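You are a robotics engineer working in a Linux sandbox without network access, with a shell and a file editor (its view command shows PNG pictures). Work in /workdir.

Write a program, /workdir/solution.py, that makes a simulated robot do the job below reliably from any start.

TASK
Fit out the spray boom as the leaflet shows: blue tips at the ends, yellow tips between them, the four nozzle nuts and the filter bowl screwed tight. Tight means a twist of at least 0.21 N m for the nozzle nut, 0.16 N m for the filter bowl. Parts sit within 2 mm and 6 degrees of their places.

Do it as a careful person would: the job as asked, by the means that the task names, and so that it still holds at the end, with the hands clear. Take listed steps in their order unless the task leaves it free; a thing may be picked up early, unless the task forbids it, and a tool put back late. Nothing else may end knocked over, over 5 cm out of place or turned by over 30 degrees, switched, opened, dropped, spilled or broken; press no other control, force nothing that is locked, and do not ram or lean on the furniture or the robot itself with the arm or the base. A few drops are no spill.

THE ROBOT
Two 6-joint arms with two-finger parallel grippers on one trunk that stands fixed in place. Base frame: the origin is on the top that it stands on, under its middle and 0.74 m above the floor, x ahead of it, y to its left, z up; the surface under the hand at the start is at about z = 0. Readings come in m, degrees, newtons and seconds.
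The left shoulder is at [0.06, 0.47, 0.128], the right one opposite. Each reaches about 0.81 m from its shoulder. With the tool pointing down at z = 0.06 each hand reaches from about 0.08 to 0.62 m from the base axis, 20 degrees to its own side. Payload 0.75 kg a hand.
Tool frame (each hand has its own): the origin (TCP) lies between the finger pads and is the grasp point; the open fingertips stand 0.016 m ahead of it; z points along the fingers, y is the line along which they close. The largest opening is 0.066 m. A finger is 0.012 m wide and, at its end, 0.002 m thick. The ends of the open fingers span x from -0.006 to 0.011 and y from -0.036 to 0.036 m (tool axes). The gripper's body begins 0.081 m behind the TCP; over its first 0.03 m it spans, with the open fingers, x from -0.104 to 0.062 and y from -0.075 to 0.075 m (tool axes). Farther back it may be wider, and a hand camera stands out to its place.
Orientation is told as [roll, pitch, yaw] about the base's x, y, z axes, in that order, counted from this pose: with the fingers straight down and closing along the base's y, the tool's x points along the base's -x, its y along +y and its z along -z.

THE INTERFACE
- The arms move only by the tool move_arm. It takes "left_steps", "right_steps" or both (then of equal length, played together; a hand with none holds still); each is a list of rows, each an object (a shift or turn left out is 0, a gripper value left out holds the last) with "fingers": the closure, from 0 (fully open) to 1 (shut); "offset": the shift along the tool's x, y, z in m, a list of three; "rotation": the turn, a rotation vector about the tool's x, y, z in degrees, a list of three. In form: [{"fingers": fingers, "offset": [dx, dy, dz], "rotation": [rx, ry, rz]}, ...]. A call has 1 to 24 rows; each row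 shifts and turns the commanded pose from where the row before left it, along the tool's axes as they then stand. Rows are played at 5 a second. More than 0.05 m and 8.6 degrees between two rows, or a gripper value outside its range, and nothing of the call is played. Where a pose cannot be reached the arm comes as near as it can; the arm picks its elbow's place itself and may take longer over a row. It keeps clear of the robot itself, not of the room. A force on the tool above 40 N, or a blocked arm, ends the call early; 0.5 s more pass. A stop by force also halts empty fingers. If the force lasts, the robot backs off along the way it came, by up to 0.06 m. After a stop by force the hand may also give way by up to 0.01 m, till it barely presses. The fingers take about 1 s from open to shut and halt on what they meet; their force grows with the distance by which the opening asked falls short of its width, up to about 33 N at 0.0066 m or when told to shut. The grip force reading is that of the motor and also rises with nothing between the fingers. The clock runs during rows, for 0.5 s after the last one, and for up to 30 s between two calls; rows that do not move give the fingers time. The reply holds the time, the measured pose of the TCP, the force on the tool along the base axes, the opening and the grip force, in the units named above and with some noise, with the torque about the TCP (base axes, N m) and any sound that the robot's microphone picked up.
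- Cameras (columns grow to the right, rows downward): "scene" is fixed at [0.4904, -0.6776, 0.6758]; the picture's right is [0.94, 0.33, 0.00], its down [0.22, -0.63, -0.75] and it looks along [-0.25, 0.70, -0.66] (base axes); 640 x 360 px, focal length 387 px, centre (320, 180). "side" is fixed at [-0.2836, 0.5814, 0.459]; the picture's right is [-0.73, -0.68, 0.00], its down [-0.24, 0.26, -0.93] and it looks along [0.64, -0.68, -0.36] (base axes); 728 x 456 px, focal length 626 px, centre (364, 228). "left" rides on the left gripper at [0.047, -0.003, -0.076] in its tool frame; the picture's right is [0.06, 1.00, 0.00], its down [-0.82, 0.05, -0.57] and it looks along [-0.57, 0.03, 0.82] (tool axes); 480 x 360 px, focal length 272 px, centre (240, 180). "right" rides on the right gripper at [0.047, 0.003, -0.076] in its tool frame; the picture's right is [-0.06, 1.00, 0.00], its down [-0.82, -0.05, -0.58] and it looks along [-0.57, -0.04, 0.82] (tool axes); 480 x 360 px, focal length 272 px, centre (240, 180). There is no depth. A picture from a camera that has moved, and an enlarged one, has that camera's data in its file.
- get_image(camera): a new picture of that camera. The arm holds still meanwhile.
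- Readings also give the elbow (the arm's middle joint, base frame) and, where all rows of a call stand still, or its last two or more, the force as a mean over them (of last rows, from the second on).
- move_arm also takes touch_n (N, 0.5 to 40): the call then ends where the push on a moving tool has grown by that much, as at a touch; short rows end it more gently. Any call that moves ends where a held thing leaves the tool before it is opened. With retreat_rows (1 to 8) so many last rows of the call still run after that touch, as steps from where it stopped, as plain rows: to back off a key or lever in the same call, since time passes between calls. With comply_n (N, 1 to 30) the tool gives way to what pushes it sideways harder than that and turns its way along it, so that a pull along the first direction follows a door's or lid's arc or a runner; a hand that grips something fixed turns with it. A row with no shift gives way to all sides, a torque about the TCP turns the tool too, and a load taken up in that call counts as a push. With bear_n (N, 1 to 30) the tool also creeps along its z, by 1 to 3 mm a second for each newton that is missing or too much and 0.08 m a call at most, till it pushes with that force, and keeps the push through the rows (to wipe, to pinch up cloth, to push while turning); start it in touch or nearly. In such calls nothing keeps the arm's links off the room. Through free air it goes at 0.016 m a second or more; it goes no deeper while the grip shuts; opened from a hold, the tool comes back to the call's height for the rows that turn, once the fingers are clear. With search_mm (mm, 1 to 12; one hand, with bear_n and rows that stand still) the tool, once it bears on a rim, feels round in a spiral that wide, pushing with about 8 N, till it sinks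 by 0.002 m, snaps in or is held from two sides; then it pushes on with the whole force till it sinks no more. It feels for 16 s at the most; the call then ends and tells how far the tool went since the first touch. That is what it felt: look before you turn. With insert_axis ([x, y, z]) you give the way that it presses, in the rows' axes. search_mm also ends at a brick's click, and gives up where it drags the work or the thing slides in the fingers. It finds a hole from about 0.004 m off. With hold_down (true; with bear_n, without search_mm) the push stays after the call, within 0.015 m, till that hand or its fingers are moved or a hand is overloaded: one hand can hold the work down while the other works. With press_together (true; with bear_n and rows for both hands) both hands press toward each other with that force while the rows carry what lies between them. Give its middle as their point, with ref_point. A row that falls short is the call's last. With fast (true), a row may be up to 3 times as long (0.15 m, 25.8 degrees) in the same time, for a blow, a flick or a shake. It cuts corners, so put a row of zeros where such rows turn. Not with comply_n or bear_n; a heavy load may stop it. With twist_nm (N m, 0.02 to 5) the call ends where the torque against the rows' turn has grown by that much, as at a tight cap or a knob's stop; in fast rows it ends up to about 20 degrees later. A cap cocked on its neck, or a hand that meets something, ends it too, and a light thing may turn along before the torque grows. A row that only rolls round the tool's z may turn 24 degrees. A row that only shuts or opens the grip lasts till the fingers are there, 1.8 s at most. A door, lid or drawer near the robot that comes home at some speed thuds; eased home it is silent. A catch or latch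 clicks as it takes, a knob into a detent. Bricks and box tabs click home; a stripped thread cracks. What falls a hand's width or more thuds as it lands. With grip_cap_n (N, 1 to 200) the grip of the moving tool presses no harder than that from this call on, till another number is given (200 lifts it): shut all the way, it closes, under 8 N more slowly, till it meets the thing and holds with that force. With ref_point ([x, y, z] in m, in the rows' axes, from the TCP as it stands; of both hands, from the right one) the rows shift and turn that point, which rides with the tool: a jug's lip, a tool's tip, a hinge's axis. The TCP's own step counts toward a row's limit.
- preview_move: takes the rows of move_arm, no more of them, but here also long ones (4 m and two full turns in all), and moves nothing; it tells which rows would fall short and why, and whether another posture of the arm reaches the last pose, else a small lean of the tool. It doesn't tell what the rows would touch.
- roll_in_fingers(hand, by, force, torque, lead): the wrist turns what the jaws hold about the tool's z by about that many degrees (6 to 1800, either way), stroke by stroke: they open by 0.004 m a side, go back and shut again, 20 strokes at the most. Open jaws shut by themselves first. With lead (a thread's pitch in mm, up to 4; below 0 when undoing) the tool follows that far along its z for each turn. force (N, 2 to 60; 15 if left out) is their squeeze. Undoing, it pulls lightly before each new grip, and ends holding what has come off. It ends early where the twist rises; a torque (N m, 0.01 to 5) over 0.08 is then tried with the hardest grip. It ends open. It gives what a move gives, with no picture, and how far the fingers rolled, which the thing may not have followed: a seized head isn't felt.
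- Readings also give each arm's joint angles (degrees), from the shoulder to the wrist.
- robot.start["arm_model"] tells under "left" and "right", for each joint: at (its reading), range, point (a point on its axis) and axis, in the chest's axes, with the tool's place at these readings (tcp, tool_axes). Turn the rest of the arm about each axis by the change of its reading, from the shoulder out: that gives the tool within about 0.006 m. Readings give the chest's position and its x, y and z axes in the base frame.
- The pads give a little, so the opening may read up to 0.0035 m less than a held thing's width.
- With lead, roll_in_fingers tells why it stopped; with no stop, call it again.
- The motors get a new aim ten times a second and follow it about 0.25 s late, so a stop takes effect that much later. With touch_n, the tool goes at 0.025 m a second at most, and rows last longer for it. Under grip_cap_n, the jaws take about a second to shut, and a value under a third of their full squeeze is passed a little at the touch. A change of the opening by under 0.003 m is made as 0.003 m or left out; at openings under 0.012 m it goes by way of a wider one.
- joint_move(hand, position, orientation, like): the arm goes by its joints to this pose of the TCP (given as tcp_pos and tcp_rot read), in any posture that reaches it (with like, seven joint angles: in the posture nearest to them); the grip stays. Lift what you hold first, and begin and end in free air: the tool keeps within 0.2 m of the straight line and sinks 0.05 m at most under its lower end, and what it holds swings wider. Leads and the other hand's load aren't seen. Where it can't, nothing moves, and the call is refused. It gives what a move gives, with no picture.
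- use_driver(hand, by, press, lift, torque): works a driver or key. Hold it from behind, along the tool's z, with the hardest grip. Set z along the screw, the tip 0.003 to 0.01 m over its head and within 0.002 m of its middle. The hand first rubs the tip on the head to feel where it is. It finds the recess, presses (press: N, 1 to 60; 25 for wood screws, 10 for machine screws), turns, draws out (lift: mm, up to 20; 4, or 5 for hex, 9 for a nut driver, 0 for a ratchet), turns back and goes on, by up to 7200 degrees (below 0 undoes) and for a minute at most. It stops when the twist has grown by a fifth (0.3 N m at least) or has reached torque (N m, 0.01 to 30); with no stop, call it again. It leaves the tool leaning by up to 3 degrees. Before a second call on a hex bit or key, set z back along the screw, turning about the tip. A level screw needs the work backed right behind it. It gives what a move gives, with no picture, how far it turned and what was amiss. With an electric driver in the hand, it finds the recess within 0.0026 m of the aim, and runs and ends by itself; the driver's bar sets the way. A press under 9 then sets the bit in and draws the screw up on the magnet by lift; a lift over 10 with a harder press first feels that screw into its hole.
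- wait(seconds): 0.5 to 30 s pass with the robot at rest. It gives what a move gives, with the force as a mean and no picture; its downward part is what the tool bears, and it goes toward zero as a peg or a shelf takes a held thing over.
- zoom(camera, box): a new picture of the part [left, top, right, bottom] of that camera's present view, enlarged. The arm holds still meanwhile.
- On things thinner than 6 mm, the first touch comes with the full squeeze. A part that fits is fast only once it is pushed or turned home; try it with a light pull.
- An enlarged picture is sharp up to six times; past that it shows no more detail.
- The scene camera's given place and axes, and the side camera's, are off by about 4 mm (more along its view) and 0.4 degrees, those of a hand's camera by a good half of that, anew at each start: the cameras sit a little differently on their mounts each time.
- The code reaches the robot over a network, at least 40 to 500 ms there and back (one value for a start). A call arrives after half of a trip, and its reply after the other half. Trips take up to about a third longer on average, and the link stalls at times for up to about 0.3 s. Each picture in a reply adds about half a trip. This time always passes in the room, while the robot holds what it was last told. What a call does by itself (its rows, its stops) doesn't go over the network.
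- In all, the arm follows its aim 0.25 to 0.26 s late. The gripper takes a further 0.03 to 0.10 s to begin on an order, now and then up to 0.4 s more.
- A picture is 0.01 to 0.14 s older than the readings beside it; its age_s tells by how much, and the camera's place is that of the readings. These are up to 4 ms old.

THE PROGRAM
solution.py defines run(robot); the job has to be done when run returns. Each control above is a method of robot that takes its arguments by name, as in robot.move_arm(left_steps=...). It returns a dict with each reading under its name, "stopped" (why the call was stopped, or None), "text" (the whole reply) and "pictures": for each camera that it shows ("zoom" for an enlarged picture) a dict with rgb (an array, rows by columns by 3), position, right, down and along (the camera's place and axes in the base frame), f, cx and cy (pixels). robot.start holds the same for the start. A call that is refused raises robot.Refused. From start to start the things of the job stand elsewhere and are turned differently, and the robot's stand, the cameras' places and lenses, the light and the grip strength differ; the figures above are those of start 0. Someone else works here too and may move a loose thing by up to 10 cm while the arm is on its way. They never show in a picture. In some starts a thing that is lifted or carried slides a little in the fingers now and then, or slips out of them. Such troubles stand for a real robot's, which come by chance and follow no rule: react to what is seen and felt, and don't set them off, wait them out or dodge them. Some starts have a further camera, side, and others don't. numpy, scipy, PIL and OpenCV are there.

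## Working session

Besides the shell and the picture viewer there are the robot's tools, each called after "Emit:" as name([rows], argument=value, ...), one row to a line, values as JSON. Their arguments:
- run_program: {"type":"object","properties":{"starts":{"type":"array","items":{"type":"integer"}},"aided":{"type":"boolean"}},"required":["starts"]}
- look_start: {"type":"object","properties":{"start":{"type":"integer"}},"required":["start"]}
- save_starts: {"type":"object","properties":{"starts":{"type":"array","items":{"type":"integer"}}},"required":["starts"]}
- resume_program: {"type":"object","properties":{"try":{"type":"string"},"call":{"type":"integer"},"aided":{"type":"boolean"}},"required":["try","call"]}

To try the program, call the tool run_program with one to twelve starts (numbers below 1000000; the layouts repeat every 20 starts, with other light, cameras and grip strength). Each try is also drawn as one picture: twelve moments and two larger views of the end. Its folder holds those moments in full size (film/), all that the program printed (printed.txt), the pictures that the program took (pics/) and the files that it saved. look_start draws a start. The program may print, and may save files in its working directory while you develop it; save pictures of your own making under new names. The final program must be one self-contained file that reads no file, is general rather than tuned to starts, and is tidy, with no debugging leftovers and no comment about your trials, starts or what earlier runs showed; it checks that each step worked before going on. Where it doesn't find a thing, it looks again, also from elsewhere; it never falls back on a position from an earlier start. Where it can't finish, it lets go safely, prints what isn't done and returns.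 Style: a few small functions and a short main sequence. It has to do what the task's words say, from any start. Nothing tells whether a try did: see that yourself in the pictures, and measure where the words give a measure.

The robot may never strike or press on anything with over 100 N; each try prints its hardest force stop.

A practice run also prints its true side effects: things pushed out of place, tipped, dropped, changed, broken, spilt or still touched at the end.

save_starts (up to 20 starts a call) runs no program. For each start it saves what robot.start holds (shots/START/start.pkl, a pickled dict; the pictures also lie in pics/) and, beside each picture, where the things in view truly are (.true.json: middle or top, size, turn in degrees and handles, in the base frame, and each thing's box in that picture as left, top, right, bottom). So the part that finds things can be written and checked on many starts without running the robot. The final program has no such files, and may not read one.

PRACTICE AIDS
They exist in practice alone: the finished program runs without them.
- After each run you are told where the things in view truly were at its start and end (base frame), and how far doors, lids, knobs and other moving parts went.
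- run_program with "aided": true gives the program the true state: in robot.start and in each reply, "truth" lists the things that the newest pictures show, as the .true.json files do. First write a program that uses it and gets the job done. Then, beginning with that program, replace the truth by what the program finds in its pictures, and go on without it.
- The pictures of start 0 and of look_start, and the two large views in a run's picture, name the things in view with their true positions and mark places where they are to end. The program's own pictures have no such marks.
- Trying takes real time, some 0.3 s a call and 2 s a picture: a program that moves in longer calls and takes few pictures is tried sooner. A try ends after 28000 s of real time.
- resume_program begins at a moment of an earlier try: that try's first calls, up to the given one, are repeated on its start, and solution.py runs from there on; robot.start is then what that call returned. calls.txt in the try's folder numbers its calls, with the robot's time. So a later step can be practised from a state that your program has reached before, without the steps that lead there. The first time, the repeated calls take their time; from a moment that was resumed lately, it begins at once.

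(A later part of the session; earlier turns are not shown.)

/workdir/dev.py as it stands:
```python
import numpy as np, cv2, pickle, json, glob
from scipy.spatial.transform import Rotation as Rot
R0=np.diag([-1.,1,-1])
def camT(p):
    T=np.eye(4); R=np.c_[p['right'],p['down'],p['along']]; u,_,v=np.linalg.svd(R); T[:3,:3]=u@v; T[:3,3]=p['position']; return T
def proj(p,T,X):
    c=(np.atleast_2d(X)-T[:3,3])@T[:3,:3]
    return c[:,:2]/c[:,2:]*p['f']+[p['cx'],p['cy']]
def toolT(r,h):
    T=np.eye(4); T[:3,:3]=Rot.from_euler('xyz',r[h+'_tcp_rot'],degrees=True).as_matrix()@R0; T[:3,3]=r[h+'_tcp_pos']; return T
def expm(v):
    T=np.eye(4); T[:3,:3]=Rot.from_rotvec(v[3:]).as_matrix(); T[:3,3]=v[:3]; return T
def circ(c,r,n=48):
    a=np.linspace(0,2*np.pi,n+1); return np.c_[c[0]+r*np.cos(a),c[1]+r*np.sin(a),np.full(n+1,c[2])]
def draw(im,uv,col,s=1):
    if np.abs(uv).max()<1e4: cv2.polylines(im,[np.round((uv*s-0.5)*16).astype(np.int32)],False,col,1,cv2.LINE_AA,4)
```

View /workdir/v/a.png

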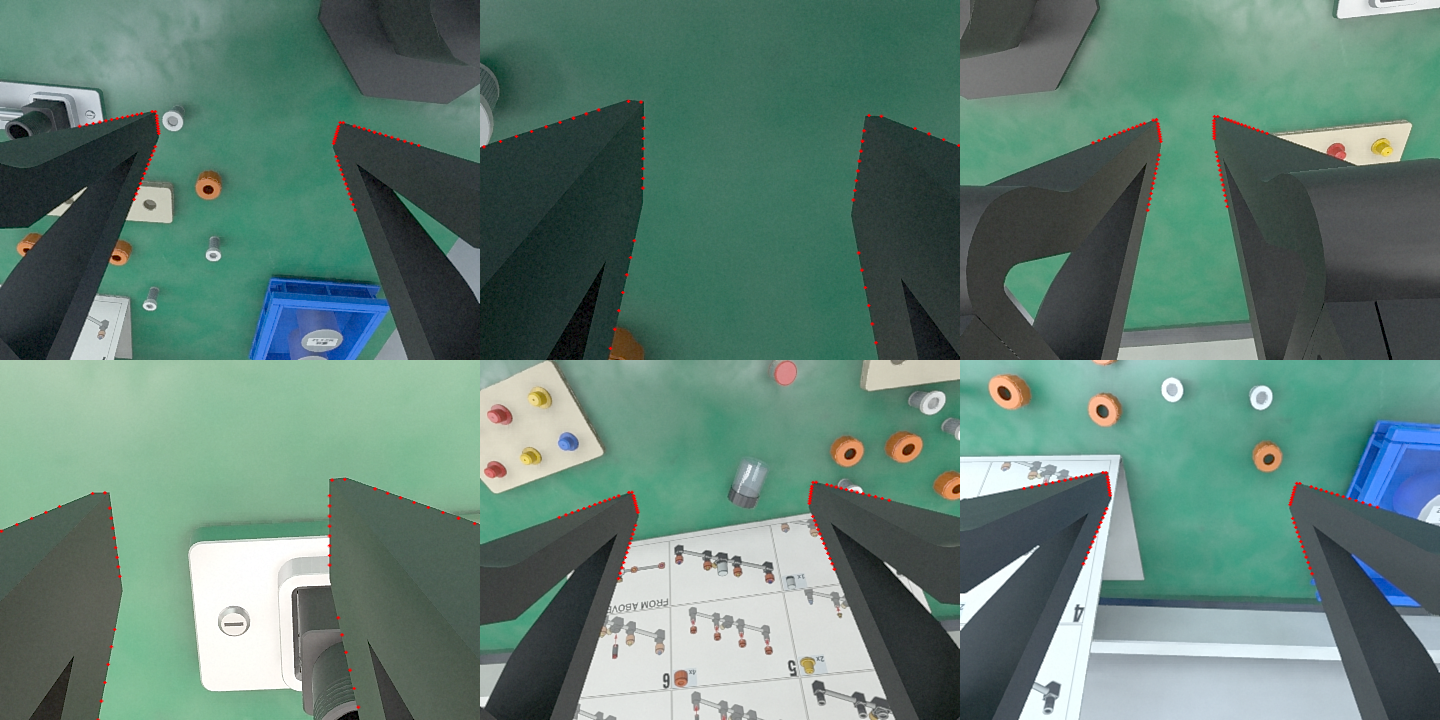

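```bash
cd /workdir; mkdir -p src; cat > src/a_geometry.py <<'E'
"""Fit out the spray boom: strainers, tips, nuts, line filter and bowl, in the leaflet's order.

The arms' readings are too coarse for these fits, so all fine work is steered by the hand
cameras: outlines of the boom, the parts and the fingertips are fitted to the pictures' edges.
Lengths are in metres, except in the tables of shapes, which are in millimetres.
"""
from collections import namedtuple
from dataclasses import dataclass

import cv2
import numpy as np
from scipy.ndimage import map_coordinates
from scipy.spatial.transform import Rotation

MM = 0.001
DEG = np.pi / 180
UP = np.array([0.0, 0.0, 1.0])
POINTING_DOWN = np.diag([-1.0, 1.0, -1.0])


class Trouble(Exception):
    """A step did not work out."""


# ---------------------------------------------------------------- geometry

def pose(position=(0, 0, 0), axes=np.eye(3)):
    frame = np.eye(4)
    frame[:3, :3], frame[:3, 3] = axes, position
    return frame


def turn(vector):
    return Rotation.from_rotvec(vector).as_matrix()


def turn_vector(axes):
    return Rotation.from_matrix(axes).as_rotvec()


def carry(frame, points):
    return np.asarray(points) @ frame[:3, :3].T + frame[:3, 3]


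def nudged(frame, change, pivot=None):
    """The frame shifted by change[:3] and turned by change[3:] about the pivot."""
    pivot = frame[:3, 3] if pivot is None else pivot
    spin = turn(change[3:])
    return pose(pivot + change[:3] - spin @ pivot, spin) @ frame


def gap(frame, goal):
    """The shift and the turn that take the frame to the goal."""
    return np.r_[goal[:3, 3] - frame[:3, 3], turn_vector(goal[:3, :3] @ frame[:3, :3].T)]


def raised(frame, height):
    return pose(height * UP) @ frame


def unit(vector):
    return vector / np.maximum(np.linalg.norm(vector, axis=-1, keepdims=True), 1e-12)


def swing(start, end):
    """The least turn that takes one direction to another."""
    axis = np.cross(start, end)
    return turn(unit(axis) * np.arctan2(np.linalg.norm(axis), start @ end))


def angle_between(a, b):
    return np.arccos(np.clip(unit(a) @ unit(b), -1, 1))


E
cat > src/b_shapes.py <<'E'
# ---------------------------------------------------------------- shapes

# A convex piece of a thing, with the tone that is stronger inside its outline than outside.
# A mark is a flat patch that shows only from the side that its normal points to.
Piece = namedtuple("Piece", "tone points normal", defaults=[None])


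def lathe(*profile, y=0):
    a = np.arange(36) * 10 * DEG
    return MM * np.vstack([np.c_[r * np.cos(a), y + r * np.sin(a), z + 0 * a] for r, z in profile])


def block(half_x, half_y, heights, corner, y=0):
    a = (np.arange(20) + 0.5) * 18 * DEG
    rim = np.c_[np.cos(a), np.sin(a)]
    rim = np.sign(rim) * (np.array([half_x, half_y]) - corner) + corner * rim + [0, y]
    return MM * np.vstack([np.c_[rim, z + 0 * a] for z in heights])


def placed(shape, frame):
    return [Piece(p.tone, carry(frame, p.points), None if p.normal is None else frame[:3, :3] @ p.normal)
            for p in shape]


def tip_shape(tone):
    return [Piece(tone, lathe((4.2, 0), (4.7, 0.5), (4.7, 4))),
            Piece(tone, lathe((9.5, 4), (9.5, 6.5))),
            Piece(tone, lathe((6, 6.5), (6, 17.4), (4.3, 19))),
            Piece("hole", lathe((0.9, 19)), UP)]


SHAPES = {
    "strainer": [Piece("white", lathe((6.5, 0), (7, 0.5), (7, 26))),
                 Piece("white", lathe((9.5, 26), (9.5, 30))),
                 Piece("hole", lathe((5, 29)), UP)],
    "blue tip": tip_shape("blue"),
    "yellow tip": tip_shape("yellow"),
    "red tip": tip_shape("red"),
    "nut": [Piece("red", lathe((14.2, 0), (14.2, 17))),
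            Piece("red", lathe((13.75, 17), (13.75, 19.3), (13, 20))),
            Piece("hole", lathe((6.5, 20)), UP),
            Piece("hole", lathe((10.8, 0)), -UP)],
    "filter": [Piece("red", lathe((8.5, 0), (9, 0.5), (9, 4.5))),
               Piece("grey", lathe((9, 4.5), (9, 36))),
               Piece("red", lathe((9, 36), (9, 41), (8, 42)))],
    "bowl": [Piece("dark", lathe((17.6, 0), (17.6, 12))),
             Piece("grey", lathe((15.5, 12), (15.5, 48), (14.5, 49)))],
}

# The boom's frame lies on the table under the filter neck, with y along the pipe
# and x toward the brass inlet.
STEMS = (-180, -60, 60, 180)
INLET = np.array([35, 0, 27]) * MM
PLATE = [Piece("white", np.vstack([block(24, half, [10], 4) for half in range(225, 0, -20)]))]
BOOM = ([Piece("dark", block(12.65, 12.65, [10.4 if abs(y) < 100 else 18, 39.8], 2.5, y)) for y in STEMS]
        + [Piece("dark", block(16, 17.5, [10.4, 39.8], 3))]
        + [Piece("dark", lathe((13.5, 40), (13.5, 51), (12.5, 52))), Piece("hole", lathe((9.3, 50.8)), UP)]
        + [Piece("dark", lathe((10.5, 40), (10.5, 67), (9.5, 68), y=y)) for y in STEMS]
        + [Piece("hole", lathe((7.3, 66.9), y=y), UP) for y in STEMS])

# Corners of one finger in the tool's frame, with y counted from its pad.
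FINGERTIP = MM * np.array([[8.64, 0.03, 16.44], [-1.13, -0.1, 16.06], [8.64, 1.64, 16.44], [-1.13, 1.64, 16.06],
                           [14.68, 14.97, -14], [-12.12, 3.05, -14]])
FINGER_ROOT = MM * np.array([[20, 3, -35], [20, 26, -35], [-20, 26, -35], [-20, 3, -35], [25, 70, -50], [-25, 5, -50]])


def finger_pair(corners, opening):
    return [(corners + [0, opening / 2, 0]) * [1, side, 1] for side in (-1, 1)]


E
cat > src/c_fit.py <<'E'
# ---------------------------------------------------------------- fitting outlines to pictures

TONES = {
    "red": lambda r, g, b: (r - g) / 70,
    "grey": lambda r, g, b: ((r + b) / 2 - g) / 35,
    "blue": lambda r, g, b: (b - (r + g) / 2) / 90,
    "yellow": lambda r, g, b: ((r + g) / 2 - b) / 90,
    "white": lambda r, g, b: r / 90,
    "dark": lambda r, g, b: -np.minimum(np.maximum(g, b), 120) / 60,
    "hole": lambda r, g, b: -1.5 * np.log((r + g + b) / 3 + 12),
}


class View:
    """A picture, its camera's pose, and the part of it that the fingers hide."""

    def __init__(self, picture, camera):
        self.rgb = cv2.GaussianBlur(picture["rgb"].astype(np.float32), (0, 0), 0.7)
        self.camera = camera
        self.focal, self.centre = picture["f"], np.array([picture["cx"], picture["cy"]])
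        self.hidden = np.zeros(self.rgb.shape[:2], np.uint8)
        self.tones = {}

    def tone(self, name):
        if name not in self.tones:
            self.tones[name] = TONES[name](*self.rgb.transpose(2, 0, 1))
        return self.tones[name]

    def depth(self, points):
        return (points - self.camera[:3, 3]) @ self.camera[:3, 2]

    def project(self, points):
        local = (points - self.camera[:3, 3]) @ self.camera[:3, :3]
        return local[..., :2] / np.maximum(local[..., 2:], 0.005) * self.focal + self.centre

    def on_level(self, pixels, height):
        """Where the rays through these pixels meet a level plane."""
        flat = (np.asarray(pixels, float) - self.centre) / self.focal
        rays = flat @ self.camera[:3, :2].T + self.camera[:3, 2]
        return self.camera[:3, 3] + rays * (height - self.camera[2, 3]) / np.minimum(rays[..., 2:], -0.05)

    def cover(self, points, margin=0):
        """Mask of the convex hull of the points."""
        mask = np.zeros_like(self.hidden)
        hull = cv2.convexHull(np.round(8 * (self.project(points) - 0.5)).astype(np.int32))
        cv2.fillConvexPoly(mask, hull, 1, shift=3)
        if margin:
            cv2.polylines(mask, [hull], True, 1, 2 * margin, shift=3)
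        return mask

    def shows(self, pixels, border=3):
        height, width = self.hidden.shape
        inside = (pixels >= border).all(-1) & (pixels < [width - border, height - border]).all(-1)
        columns, rows = np.where(inside[..., None], pixels, 0).astype(int).T
        return inside & (self.hidden[rows, columns] == 0).T

    def sample(self, image, pixels):
        return map_coordinates(image, [pixels[..., 1] - 0.5, pixels[..., 0] - 0.5], order=1, mode="nearest")


def outline(view, shape):
    """Visible points on the outlines of a shape's pieces, their outward normals and their tones."""
    hulls = []
    for piece in shape:
        points = piece.points[view.depth(piece.points) > 0.02]
        facing = piece.normal is None or unit(view.camera[:3, 3] - piece.points[0]) @ piece.normal > 0.4
        if len(points) > 2 and facing:
            pixels = view.project(points)
            order = cv2.convexHull(pixels.astype(np.float32), returnPoints=False)[:, 0]
            sides = np.roll(pixels[order], -1, 0) - pixels[order]
            hulls.append((piece, points[order], pixels[order], sides, unit(sides[:, ::-1] * [1, -1])))
    found = [(np.zeros((0, 3)), np.zeros((0, 2)), np.zeros(0, "U6"))]
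    for n, (piece, corners, _, sides, normals) in enumerate(hulls):
        ends = np.r_[0, np.cumsum(np.linalg.norm(sides, axis=1))]
        at = np.interp(np.arange(0, ends[-1], np.clip(ends[-1] / 60, 2, 6)), ends, np.arange(len(ends)))
        side, share = np.minimum(at.astype(int), len(corners) - 1), at[:, None] % 1
        points = corners[side] * (1 - share) + np.roll(corners, -1, 0)[side] * share
        pixels = view.project(points)
        keep = view.shows(pixels)
        for m, (other, _, other_pixels, _, other_normals) in enumerate(hulls):
            merges = other.tone == piece.tone and piece.normal is None
            if m != n and other.normal is None and (merges or m > n) and keep.any():
                keep &= (pixels @ other_normals.T - (other_pixels * other_normals).sum(1)).max(1) > 1.5
        found.append((points[keep], normals[side[keep]], np.full(keep.sum(), piece.tone, "U6")))
    return [np.concatenate(column) for column in zip(*found)]


def edge_offsets(view, pixels, normals, tones, reach):
    """How far along each normal its tone falls off, in pixels (nan where it doesn't)."""
    steps = np.arange(-reach - 1, reach + 1.01, 0.5)
    profiles = np.zeros((len(pixels), len(steps)))
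    for name in set(tones):
        mine = tones == name
        profiles[mine] = view.sample(view.tone(name), pixels[mine, None] + steps[:, None] * normals[mine, None])
    fall, steps = profiles[:, :-4] - profiles[:, 4:], steps[2:-2]
    before, peak, after = fall[:, :-2], fall[:, 1:-1], fall[:, 2:]
    merit = np.where((peak >= before) & (peak > after) & (peak > 0.1), np.sqrt(np.abs(peak)), 0)
    best = np.arange(len(pixels)), np.argmax(merit * np.exp(-0.5 * (steps[1:-1] / reach) ** 2), axis=1)
    bend = np.minimum(before[best] - 2 * peak[best] + after[best], -1e-6)
    return np.where(merit[best] > 0, steps[1:-1][best[1]] + 0.25 * (before[best] - after[best]) / bend, np.nan)


Fit = namedtuple("Fit", "frame score count")


def fit_edges(views, edges, frame, spread, reach, pivot=None):
    """Move a frame till its edges lie on the pictures' edges.

    edges(view, frame) lists them; spread says how far each shift and turn about the pivot is
    likely to go; reach is how far the first search for edges goes. The score is the share of
    edge points that found their match.
    """
    pivot = frame[:3, 3] if pivot is None else pivot
    spread, change, matched = np.asarray(spread, float), np.zeros(6), [np.zeros(0)]
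    for step in range(9):
        now, normal, target, matched = nudged(frame, change, pivot), np.eye(6), -change / (spread + 1e-12), []
        for view in views:
            points, normals, tones = edges(view, now)
            if len(points) < 6:
                matched.append(np.zeros(1))
                continue
            pixels = view.project(points)
            per_metre = view.focal / np.median(view.depth(points))
            close = max(1.0, 0.3 * MM * per_metre)
            search = max(2 * close, reach * per_metre * 0.62 ** step)
            offsets = edge_offsets(view, pixels, normals, tones, search)
            matched.append(np.abs(offsets) < close)
            weights = np.nan_to_num(1 / (1 + (3 * offsets / search) ** 2)) / (0.7 * search) ** 2
            arms = points - pivot - change[:3]
            motions = [np.broadcast_to(e, arms.shape) for e in np.eye(3)] + [np.cross(e, arms) for e in np.eye(3)]
            slopes = np.array([((view.project(points + 1e-5 * m) - pixels) * normals).sum(1) for m in motions])
            slopes *= 1e5 * spread[:, None]
            normal += slopes * weights @ slopes.T
            target += slopes * weights @ np.nan_to_num(offsets)
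        change = change + spread * np.linalg.solve(normal, target)
    matched = np.concatenate(matched)
    return Fit(nudged(frame, change, pivot), matched.mean(), int(matched.sum()))


def fit_shape(views, shape, frame, spread, reach, pivot=None):
    return fit_edges(views, lambda view, now: outline(view, placed(shape, now)), frame, spread, reach, pivot)


def finger_edges(view, tool, opening):
    """Points, normals and tones of the fingertips' outlines."""
    points, normals = [], []
    for side, corners in zip((-1, 1), finger_pair(FINGERTIP, opening)):
        corners = carry(tool, corners)
        for a, b, count in ((4, 2, 20), (2, 0, 3), (0, 1, 16), (1, 5, 20)):
            points.append(np.linspace(corners[a], corners[b], count + 4)[2:-2])
            along = unit(view.project(corners[b]) - view.project(corners[a]))
            normals.append(np.tile(side * along[::-1] * [-1, 1], (count, 1)))
    points, normals = np.vstack(points), np.vstack(normals)
    keep = view.shows(view.project(points))
    return points[keep], normals[keep], np.full(keep.sum(), "dark")


E
cat > dbg.py <<'E'
import glob,pickle,json,sys,time
exec(''.join(open(f).read() for f in sorted(glob.glob('/workdir/src/[a-y]_*.py'))))
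np.set_printoptions(linewidth=200,suppress=True,precision=2)
from dev import camT,toolT
KN={'tip strainer':'strainer','blue spray tip':'blue tip','yellow spray tip':'yellow tip','red spray tip':'red tip','nozzle nut':'nut','line filter':'filter','filter bowl':'bowl'}
def overlay(view,shapes,s=1.,gamma=.7,txt=None):
    im=cv2.resize(np.clip(view.rgb[:,:,::-1],0,255),None,fx=s,fy=s,interpolation=cv2.INTER_CUBIC); im=(255*(np.clip(im,0,255)/255.)**gamma).astype(np.uint8).copy()
    for sh in shapes:
        P=outline(view,sh)[0]
        for u in view.project(P): cv2.circle(im,tuple(np.round((u*s-.5)*16).astype(int)),11,(255,0,255),-1,cv2.LINE_AA,4)
    if txt: cv2.putText(im,txt,(4,14),0,.45,(0,255,255),1)
    return im
def sheet(ims,n,name='v/a.png'):
    ims=list(ims)
    while len(ims)%n: ims.append(ims[0]*0)
    cv2.imwrite(name,np.vstack([np.hstack(ims[i:i+n]) for i in range(0,len(ims),n)]))
BOOMS={0:(220,-50),1:(220,-50),2:(120,-50),3:(170,-50),4:(220,-50),5:(220,-50),6:(170,0),7:(170,-100),8:(170,-50),9:(170,0),10:(220,-50),11:(270,-100),12:(170,-100),13:(120,0),14:(120,50),15:(270,-100),16:(170,50),17:(170,-100),18:(120,-50),19:(170,0)}
def trueboom(n): b=BOOMS[n%20]; return pose([b[0]*MM-.013,b[1]*MM,0])
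E
cat > f4.py <<'E'
from dbg import *
out=[]
for n in(1,14,7,15):
    s,L=pickle.load(open(f'runs/010_start{n}/log.pkl','rb'))
    TT={}
    for e in L:
        for t in e['truth']: TT[(t['name'],tuple(t['centre']))]=t
    shape=placed(PLATE+BOOM,trueboom(n))
    for t in TT.values():
        if t['name'] in KN and t['tilt']<10 and t['name']!='filter bowl': shape+=placed(SHAPES[KN[t['name']]],pose(t['centre'][:2]+[t['foot_top_z'][0]]))
    ims=[]
    for h in('right','left'):
        M0=np.linalg.inv(toolT(s,h))@camT(s['pictures'][h])
        F=[e for e in L if e['hand']==h and e['tag']=='fingz'][1]
        f=fit_edges([View(F['pic'],M0)],lambda v,T:finger_edges(v,T,F['read'][h+'_width']),np.eye(4),[.003]*3+[0]*3,.008)
        M=np.linalg.inv(f.frame)@M0; print(n,h,'mount',(M-M0)[:3,3]*1000,f.score)
        bias=None
        for e in L:
            if e['hand']!=h or e['tag']!='survey': continue
            Tr=camT(e['pic'])@np.linalg.inv(M0)
            def mk(b):
                T=nudged(Tr,b); v=View(e['pic'],T@M)
                for c in finger_pair(np.vstack([FINGERTIP,FINGER_ROOT]),.066): v.hidden|=v.cover(carry(T,c),4)
                return T,v
            best=None
            for b in([bias] if bias is not None else [np.r_[0,0,0,np.array([a,c,d])*DEG] for a in(-3,0,3) for c in(-3,0,3) for d in (-3,3)]):
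                T,v=mk(b); f=fit_shape([v],shape,np.eye(4),[.01]*3+[.05]*3,.012,T[:3,3])
                if best is None or f.count>best[0].count: best=(f,T,v)
            f,T,v=best; Tt=np.linalg.inv(f.frame)@T; b=gap(Tr,Tt)
            if bias is None: bias=b
            print('  ',Tr[:3,3]*1000,e['read'][h+'_tcp_rot'],'pos',b[:3]*1000,'rot',b[3:]/DEG,round(f.score,2),f.count)
            out.append((n,h,e['read'],Tr,b,f.score,f.count))
            ims.append(overlay(v,[placed(shape,f.frame)]))
    if n==14: sheet(ims[:4]+ims[13:21],4)
pickle.dump(out,open('bias.pkl','wb'))
E
time python3 f4.py
```

```text
1 right mount [-2.79  2.36  5.09] 1.0
   [ 198.42 -302.39  215.42] [-0.8, 20.3, -0.5] pos [3.57 1.49 2.08] rot [ 0.8   3.37 -0.35] 0.75 187
   [ 199.74 -153.17  214.84] [-1.2, 20.4, -0.5] pos [ 6.01 -3.22  3.54] rot [ 0.27  3.59 -0.01] 0.7 278
   [200.89  -1.58 212.22] [-1.2, 20.1, -0.6] pos [-0.56  0.5  -3.07] rot [-1.37  0.79  0.55] 0.44 209
   [ 300.13 -299.28  214.  ] [-0.6, 1.1, -0.1] pos [ 3.93 -0.53  0.72] rot [ 0.95  3.81 -0.47] 0.87 148
   [ 298.28 -152.03  213.69] [-0.7, 0.6, 0.1] pos [-0.02 -5.42  0.  ] rot [ 0.79  2.4  -0.18] 0.84 197
   [299.38  -0.87 192.36] [-0.9, 0.5, 0.1] pos [ 2.99 -6.98  0.84] rot [0.26 2.65 0.43] 0.78 116
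   [ 298.58 -100.1   116.3 ] [-1.6, 1.0, -0.1] pos [ 0.34 -5.    0.49] rot [ 0.47  2.04 -0.89] 0.83 124
   [ 298.85 -200.17  120.91] [-1.1, 1.0, -0.2] pos [ 0.73 -1.82  0.54] rot [ 0.03  2.87 -1.21] 0.88 184
   [ 299.06 -280.42  123.69] [-0.7, 0.9, -0.2] pos [ 1.06 -0.3   0.63] rot [ 0.24  3.31 -1.01] 0.79 191
   [ 298.82 -103.59  123.11] [0.1, 0.8, 69.6] pos [ 0.97 -2.71 -1.78] rot [ 0.49  2.41 -0.63] 0.78 407
   [ 299.09 -101.61  123.59] [-0.8, -0.6, -69.7] pos [ 0.62 -5.77 -1.75] rot [-0.23  2.53 -0.53] 0.75 333
   [ 199.73 -101.57  130.25] [-1.3, 0.5, -0.5] pos [ 4.3  -4.96  0.01] rot [-0.49  2.88 -0.72] 0.76 454
   [199.54  -3.04 132.29] [-1.3, 0.4, 0.1] pos [ 5.54 -5.87  0.79] rot [-0.51  2.89 -0.4 ] 0.73 505
1 left mount [-1.3  -2.19 -0.89] 0.9875
   [198.69 301.78 215.89] [0.6, 20.0, 0.2] pos [-5.22 -1.64 -1.44] rot [-0.64  1.85  2.43] 0.93 165
   [199.66 153.78 214.89] [1.1, 20.3, 0.2] pos [2.26 2.17 4.18] rot [0.28 3.64 2.31] 0.78 304
   [201.09   1.4  213.17] [1.0, 20.0, 0.5] pos [2.06 3.18 7.36] rot [0.01 2.58 2.33] 0.39 171
   [300.44 299.26 214.04] [0.5, 1.1, 0.0] pos [-4.06 -0.34 -2.26] rot [-1.33  2.15  2.45] 1.0 115
   [298.61 151.62 214.42] [0.6, 0.7, -0.2] pos [-1.24  3.86 -0.39] rot [-0.52  2.99  2.23] 0.85 222
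   [299.58   0.48 192.77] [0.8, 0.7, -0.1] pos [-4.28  5.54  6.03] rot [-0.39  2.05  1.81] 0.4 67
   [298.26 100.68 115.37] [1.6, 1.3, 0.2] pos [ 0.46  5.99 -0.13] rot [-0.45  3.03  2.83] 0.86 262
   [299.12 200.31 120.16] [1.2, 1.2, 0.2] pos [-1.33  3.87 -1.01] rot [-0.63  2.63  3.15] 0.87 186
   [299.38 280.43 123.07] [0.8, 1.1, 0.1] pos [-1.29  2.16 -0.32] rot [-1.53  2.88  3.31] 0.96 162
   [298.19 102.08 123.65] [-0.3, 0.7, -69.7] pos [-1.73  5.66 -1.29] rot [-0.22  2.53  2.98] 0.79 286
   [297.66 102.76 123.28] [0.9, -0.6, 69.7] pos [ 1.13  4.97 -1.19] rot [0.14 2.74 3.15] 0.58 232
   [199.73 100.64 128.74] [1.8, 0.7, 0.5] pos [-0.7   1.46 -1.84] rot [0.17 2.47 4.08] 0.26 155
   [199.5    3.27 133.35] [0.8, 0.2, -0.2] pos [-0.45 -0.39  1.32] rot [0.46 2.55 3.99] 0.25 190
14 right mount [-2.07  4.43  0.19] 1.0
   [ 198.96 -301.96  214.88] [-0.9, 20.5, -0.5] pos [ 0.32  0.47 -3.11] rot [ 2.47  0.63 -2.81] 0.73 49
   [ 199.3  -153.17  214.15] [-1.1, 20.4, -0.2] pos [-3.79  0.48 -2.35] rot [ 2.1   0.29 -3.03] 0.77 247
   [201.13  -1.4  212.52] [-1.0, 20.2, -0.3] pos [0.54 0.53 0.75] rot [ 1.52  1.42 -2.31] 0.72 335
   [ 299.93 -298.58  214.66] [-0.4, 1.0, -0.1] pos [-0.42  4.96  6.81] rot [ 0.96  0.5  -2.25] 1.0 104
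   [ 297.97 -152.14  213.81] [-0.8, 0.6, 0.2] pos [-1.59  0.69 -0.58] rot [ 2.47  0.75 -1.95] 0.92 145
   [299.49  -0.93 191.9 ] [-1.0, 0.5, 0.1] pos [-0.66  2.67 -0.08] rot [ 1.74  1.18 -1.82] 0.9 244
   [ 298.95 -100.23  116.51] [-1.6, 1.1, -0.2] pos [-2.6   1.22 -0.09] rot [ 2.23  0.6  -2.33] 0.82 231
   [ 298.72 -200.1   121.02] [-1.2, 1.0, -0.3] pos [-0.4   2.56  0.33] rot [ 1.54  1.29 -2.61] 0.99 195
   [ 299.35 -279.83  123.81] [-0.8, 1.0, -0.2] pos [0.14 3.15 4.92] rot [ 0.76  0.83 -2.18] 0.85 95
   [ 298.26 -102.69  123.62] [0.3, 1.0, 69.7] pos [-2.07  1.05 -0.17] rot [ 2.09  1.   -2.59] 0.78 249
   [ 297.98 -103.31  123.34] [-0.8, -0.7, -69.6] pos [-3.61  0.98  1.5 ] rot [ 2.3  -0.13 -2.35] 0.98 242
   [ 199.55 -100.12  129.09] [-1.7, 0.6, -0.2] pos [-4.3   0.96  0.2 ] rot [ 1.94  0.64 -2.59] 0.78 197
   [199.2   -3.73 132.51] [-1.1, 0.3, 0.1] pos [-3.78  0.98 -0.75] rot [ 1.88  0.47 -2.36] 0.81 118
14 left mount [0.49 0.39 1.96] 1.0
   [198.16 301.97 215.61] [0.8, 20.1, 0.2] pos [-1.95 -5.71  0.79] rot [-2.55  1.24  1.  ] 0.74 321
   [199.29 153.73 215.36] [1.2, 20.4, 0.1] pos [-0.28 -2.45  2.71] rot [-2.15  2.34  0.86] 0.66 424
   [201.34   1.37 212.95] [1.1, 20.2, 0.4] pos [-1.45  0.72  2.08] rot [-2.28  1.95  0.1 ] 0.56 315
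   [299.43 298.49 214.75] [0.7, 1.3, -0.1] pos [-4.37 -4.19  0.4 ] rot [-2.41  0.62  0.37] 0.72 237
   [299.31 152.31 213.85] [0.8, 0.8, -0.3] pos [-8.77 -4.59 -1.02] rot [-1.28  0.54  0.08] 0.77 234
   [300.12   0.95 192.3 ] [1.0, 0.6, -0.1] pos [ 2.16 -0.14 -0.23] rot [-1.6   3.38 -0.32] 0.68 153
   [297.72  99.7  116.84] [1.6, 1.2, 0.1] pos [-5.97 -1.91 -0.58] rot [-1.49  0.44  0.73] 0.7 112
   [298.33 199.81 121.82] [1.2, 1.1, 0.2] pos [-5.94 -2.87  1.02] rot [-1.95  0.15  1.05] 0.69 181
   [299.24 279.89 124.65] [0.8, 1.1, 0.2] pos [-3.25 -3.87  0.68] rot [-2.13  0.72  1.32] 0.81 322
   [299.12 104.17 123.92] [-0.2, 0.9, -69.8] pos [-5.37 -2.74  4.21] rot [-1.48  1.38  1.37] 0.59 110
   [298.18 102.47 124.12] [0.9, -0.6, 69.6] pos [-2.83 -0.83  0.25] rot [-1.78  2.05  1.05] 0.73 321
   [200.41 101.18 129.86] [1.6, 0.6, 0.4] pos [-3.67 -2.54  1.8 ] rot [-1.11  2.38  1.01] 0.78 183
   [200.21   3.33 132.93] [1.0, 0.4, 0.0] pos [-8.7   0.18  0.71] rot [-1.87 -0.35  0.69] 0.82 71
7 right mount [-2.47 -0.35 -4.15] 1.0
   [ 199.02 -302.06  215.31] [-0.8, 20.3, -0.4] pos [ 3.15 -5.05 -3.24] rot [-0.18 -0.55  2.38] 0.72 304
   [ 199.92 -153.88  215.2 ] [-1.2, 20.5, -0.4] pos [ 5.34 -3.24 -1.3 ] rot [-0.54 -0.51  2.69] 0.58 371
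   [202.13  -1.79 212.58] [-1.0, 20.2, -0.6] pos [ 5.06 -0.78 -0.77] rot [-0.57 -0.79  2.36] 0.55 391
   [ 299.77 -298.37  214.17] [-0.5, 1.3, -0.1] pos [ 6.72 -4.08 -1.15] rot [-1.23  0.92  2.62] 0.85 258
   [ 299.42 -151.91  213.8 ] [-0.6, 0.6, -0.1] pos [ 4.79 -1.77 -0.88] rot [-1.55 -0.19  2.46] 0.81 295
   [300.46  -1.28 192.3 ] [-0.9, 0.6, -0.1] pos [ 5.09 -3.53  0.37] rot [-0.78 -0.03  2.14] 0.77 203
   [ 298.71 -100.29  116.64] [-1.6, 1.2, -0.2] pos [ 3.81 -2.1  -1.1 ] rot [-1.17 -0.16  3.1 ] 0.83 199
   [ 298.79 -200.07  120.95] [-1.2, 1.1, 0.0] pos [ 6.06 -2.45  0.21] rot [-0.93  1.39  3.13] 0.82 219
   [ 299.13 -279.82  123.95] [-0.8, 1.1, -0.1] pos [ 4.17 -1.99 -0.49] rot [-1.5   0.61  2.97] 0.78 269
   [ 298.1  -102.81  123.1 ] [0.3, 0.8, 70.0] pos [ 3.02 -2.28 -2.06] rot [-0.88 -1.08  2.8 ] 0.72 280
   [ 298.18 -103.9   123.87] [-0.8, -0.6, -70.0] pos [ 3.61 -1.62 -2.69] rot [-1.84 -0.56  2.85] 0.76 255
   [ 200.24 -100.98  128.91] [-1.6, 0.6, -0.4] pos [ 6.47 -1.28 -2.65] rot [-1.42 -0.91  2.87] 0.7 249
   [200.15  -2.97 132.85] [-0.8, 0.2, -0.1] pos [ 5.86 -5.62 -4.31] rot [ 0.33 -1.29  2.8 ] 0.68 224
7 left mount [ 2.65 -1.76  0.  ] 1.0
   [197.93 301.94 216.5 ] [0.6, 20.3, 0.1] pos [-10.13   1.5   -5.11] rot [-1.3  -2.72  1.1 ] 0.83 129
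   [198.97 153.66 215.32] [1.3, 20.4, 0.3] pos [ 0.39 -1.88 -1.8 ] rot [-0.07 -0.01  0.74] 0.74 304
   [200.89   1.29 213.39] [1.0, 20.1, 0.5] pos [ 1.98  0.71 -1.32] rot [-0.35  0.25  0.44] 0.63 454
   [299.65 298.49 214.06] [0.8, 1.3, 0.3] pos [-5.05 -0.82 -3.43] rot [-0.47 -1.94 -0.02] 0.82 128
   [298.85 152.17 214.28] [0.8, 0.7, 0.1] pos [-3.18  1.22 -1.3 ] rot [-0.76 -0.8   0.1 ] 0.88 199
   [300.7    1.52 192.27] [0.9, 0.5, -0.1] pos [ 0.32 -2.04 -1.05] rot [0.1  0.19 0.37] 0.82 231
   [298.65 100.54 116.54] [1.7, 1.2, 0.1] pos [-1.08 -0.22 -0.72] rot [-0.45 -0.27  0.3 ] 0.87 254
   [298.64 199.97 121.2 ] [1.2, 1.1, 0.1] pos [-1.01 -0.76 -1.53] rot [-0.29 -0.61  0.36] 0.92 168
   [298.69 279.97 123.74] [0.9, 1.2, 0.1] pos [-1.26 -1.13 -2.03] rot [-0.34 -1.25  0.26] 0.99 119
   [298.15 103.49 123.9 ] [-0.1, 0.8, -69.8] pos [-2.21 -1.35 -1.99] rot [-0.51 -0.65  0.36] 0.73 313
   [298.05 102.01 123.65] [0.6, -0.6, 69.7] pos [-4.63  0.19 -0.86] rot [-0.18 -1.82  0.15] 0.76 163
   [200.04 100.63 128.96] [1.7, 0.6, 0.4] pos [-1.09 -0.86 -0.86] rot [-0.09 -0.06  0.4 ] 0.59 213
   [200.43   2.98 132.78] [0.9, 0.3, 0.1] pos [-2.24  1.06 -1.  ] rot [-1.01 -0.49  0.27] 0.4 185
15 right mount [ 0.85  1.7  -1.51] 0.8831168831168831
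   [ 198.51 -301.76  215.65] [-0.8, 20.1, -0.4] pos [ 5.06 -0.82  0.23] rot [-0.48  0.49 -0.28] 0.8 248
   [ 199.46 -153.81  214.54] [-1.2, 20.3, -0.4] pos [ 3.9   1.5  -0.65] rot [-1.04  0.05 -0.17] 0.79 360
   [202.61  -1.24 212.72] [-1.0, 20.3, -0.5] pos [ 2.94  1.69 -0.15] rot [-0.7   0.14 -0.39] 0.78 386
   [ 299.93 -299.    214.24] [-0.7, 1.2, -0.1] pos [ 3.75  1.1  -1.05] rot [-0.78  0.18 -0.62] 0.68 201
   [ 298.61 -151.89  214.01] [-0.7, 0.6, 0.2] pos [ 4.83  1.39 -1.02] rot [-0.77  0.16 -0.46] 0.67 259
   [299.4   -0.98 192.48] [-1.0, 0.5, 0.1] pos [ 3.75 -3.22 -2.86] rot [ 0.45 -0.16 -0.11] 0.72 308
   [ 298.67 -100.05  116.44] [-1.7, 1.2, -0.1] pos [ 2.99  1.32 -2.03] rot [-1.12 -0.3  -0.08] 0.66 337
   [ 299.5  -199.66  121.32] [-1.2, 1.1, -0.2] pos [ 3.13  0.55 -1.27] rot [-0.95 -0.33 -0.04] 0.71 233
   [ 298.89 -280.15  123.39] [-0.8, 1.1, -0.2] pos [ 3.05  0.07 -3.87] rot [-0.99 -0.73 -0.14] 0.68 190
   [ 298.12 -103.34  123.69] [0.3, 0.8, 69.7] pos [ 2.58  2.17 -2.97] rot [-0.44 -0.72  0.03] 0.69 342
   [ 298.83 -102.47  123.78] [-0.8, -0.5, -69.7] pos [ 2.35  0.11 -2.46] rot [-0.67 -0.24 -0.09] 0.63 419
   [ 201.07 -100.15  128.73] [-1.7, 0.7, -0.6] pos [ 3.85  1.   -0.76] rot [-0.58 -0.18 -0.04] 0.83 430
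   [199.69  -2.96 133.01] [-1.1, 0.4, 0.1] pos [ 2.92  0.94 -1.19] rot [-0.38 -0.33 -0.1 ] 0.79 454
15 left mount [-1.97  0.85  1.31] 1.0
   [198.01 301.45 215.33] [0.7, 20.2, 0.4] pos [ 4.48  0.39 -4.69] rot [-1.13 -3.46 -2.79] 0.73 65
   [199.   153.87 214.42] [1.2, 20.5, 0.3] pos [ 3.39 -8.04 -3.41] rot [-1.47 -3.2  -2.4 ] 0.63 147
   [201.53   1.21 212.51] [1.2, 20.2, 0.5] pos [5.02 3.89 5.3 ] rot [-3.57 -1.06 -3.06] 0.33 169
   [300.42 298.37 214.59] [0.6, 1.1, 0.0] pos [ 3.48 -1.1  -1.4 ] rot [-0.1  -3.65 -3.15] 0.78 67
   [298.92 152.23 213.48] [0.8, 0.5, -0.1] pos [  3.51 -13.56   0.92] rot [ 0.28 -3.29 -2.41] 0.75 165
   [300.59   1.53 192.11] [1.0, 0.4, 0.0] pos [  1.36 -15.82  -2.7 ] rot [ 0.15 -3.05 -1.94] 0.78 250
   [298.74 100.09 115.64] [1.7, 1.0, 0.0] pos [ 0.69  0.45 -5.53] rot [-2.9  -4.72 -3.91] 0.3 77
   [298.78 199.91 120.97] [1.2, 1.0, 0.1] pos [ 1.64 -8.91 -3.84] rot [ 0.4  -4.39 -3.29] 0.51 106
   [298.58 279.36 123.23] [0.8, 1.0, 0.1] pos [ 3.29 -4.74  0.31] rot [-0.24 -3.38 -4.09] 0.81 97
   [297.8  103.29 123.23] [-0.2, 1.2, -69.9] pos [  0.08  -0.78 -10.  ] rot [-2.35 -4.6  -3.44] 0.25 137
   [297.82 103.3  123.53] [1.1, -0.6, 69.5] pos [ 1.92 -6.12 -0.94] rot [-1.18 -3.44 -3.08] 0.37 128
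   [199.57 100.83 128.18] [1.6, 0.6, 0.5] pos [ 1.1   0.07 -0.38] rot [-2.67 -3.24 -4.12] 0.26 107
   [200.13   3.74 132.3 ] [1.1, 0.3, 0.0] pos [-0.21 -2.38 -3.45] rot [-2.43 -3.68 -3.41] 0.28 158
real	0m35.568s
user	0m35.463s
sys	0m0.200s
```

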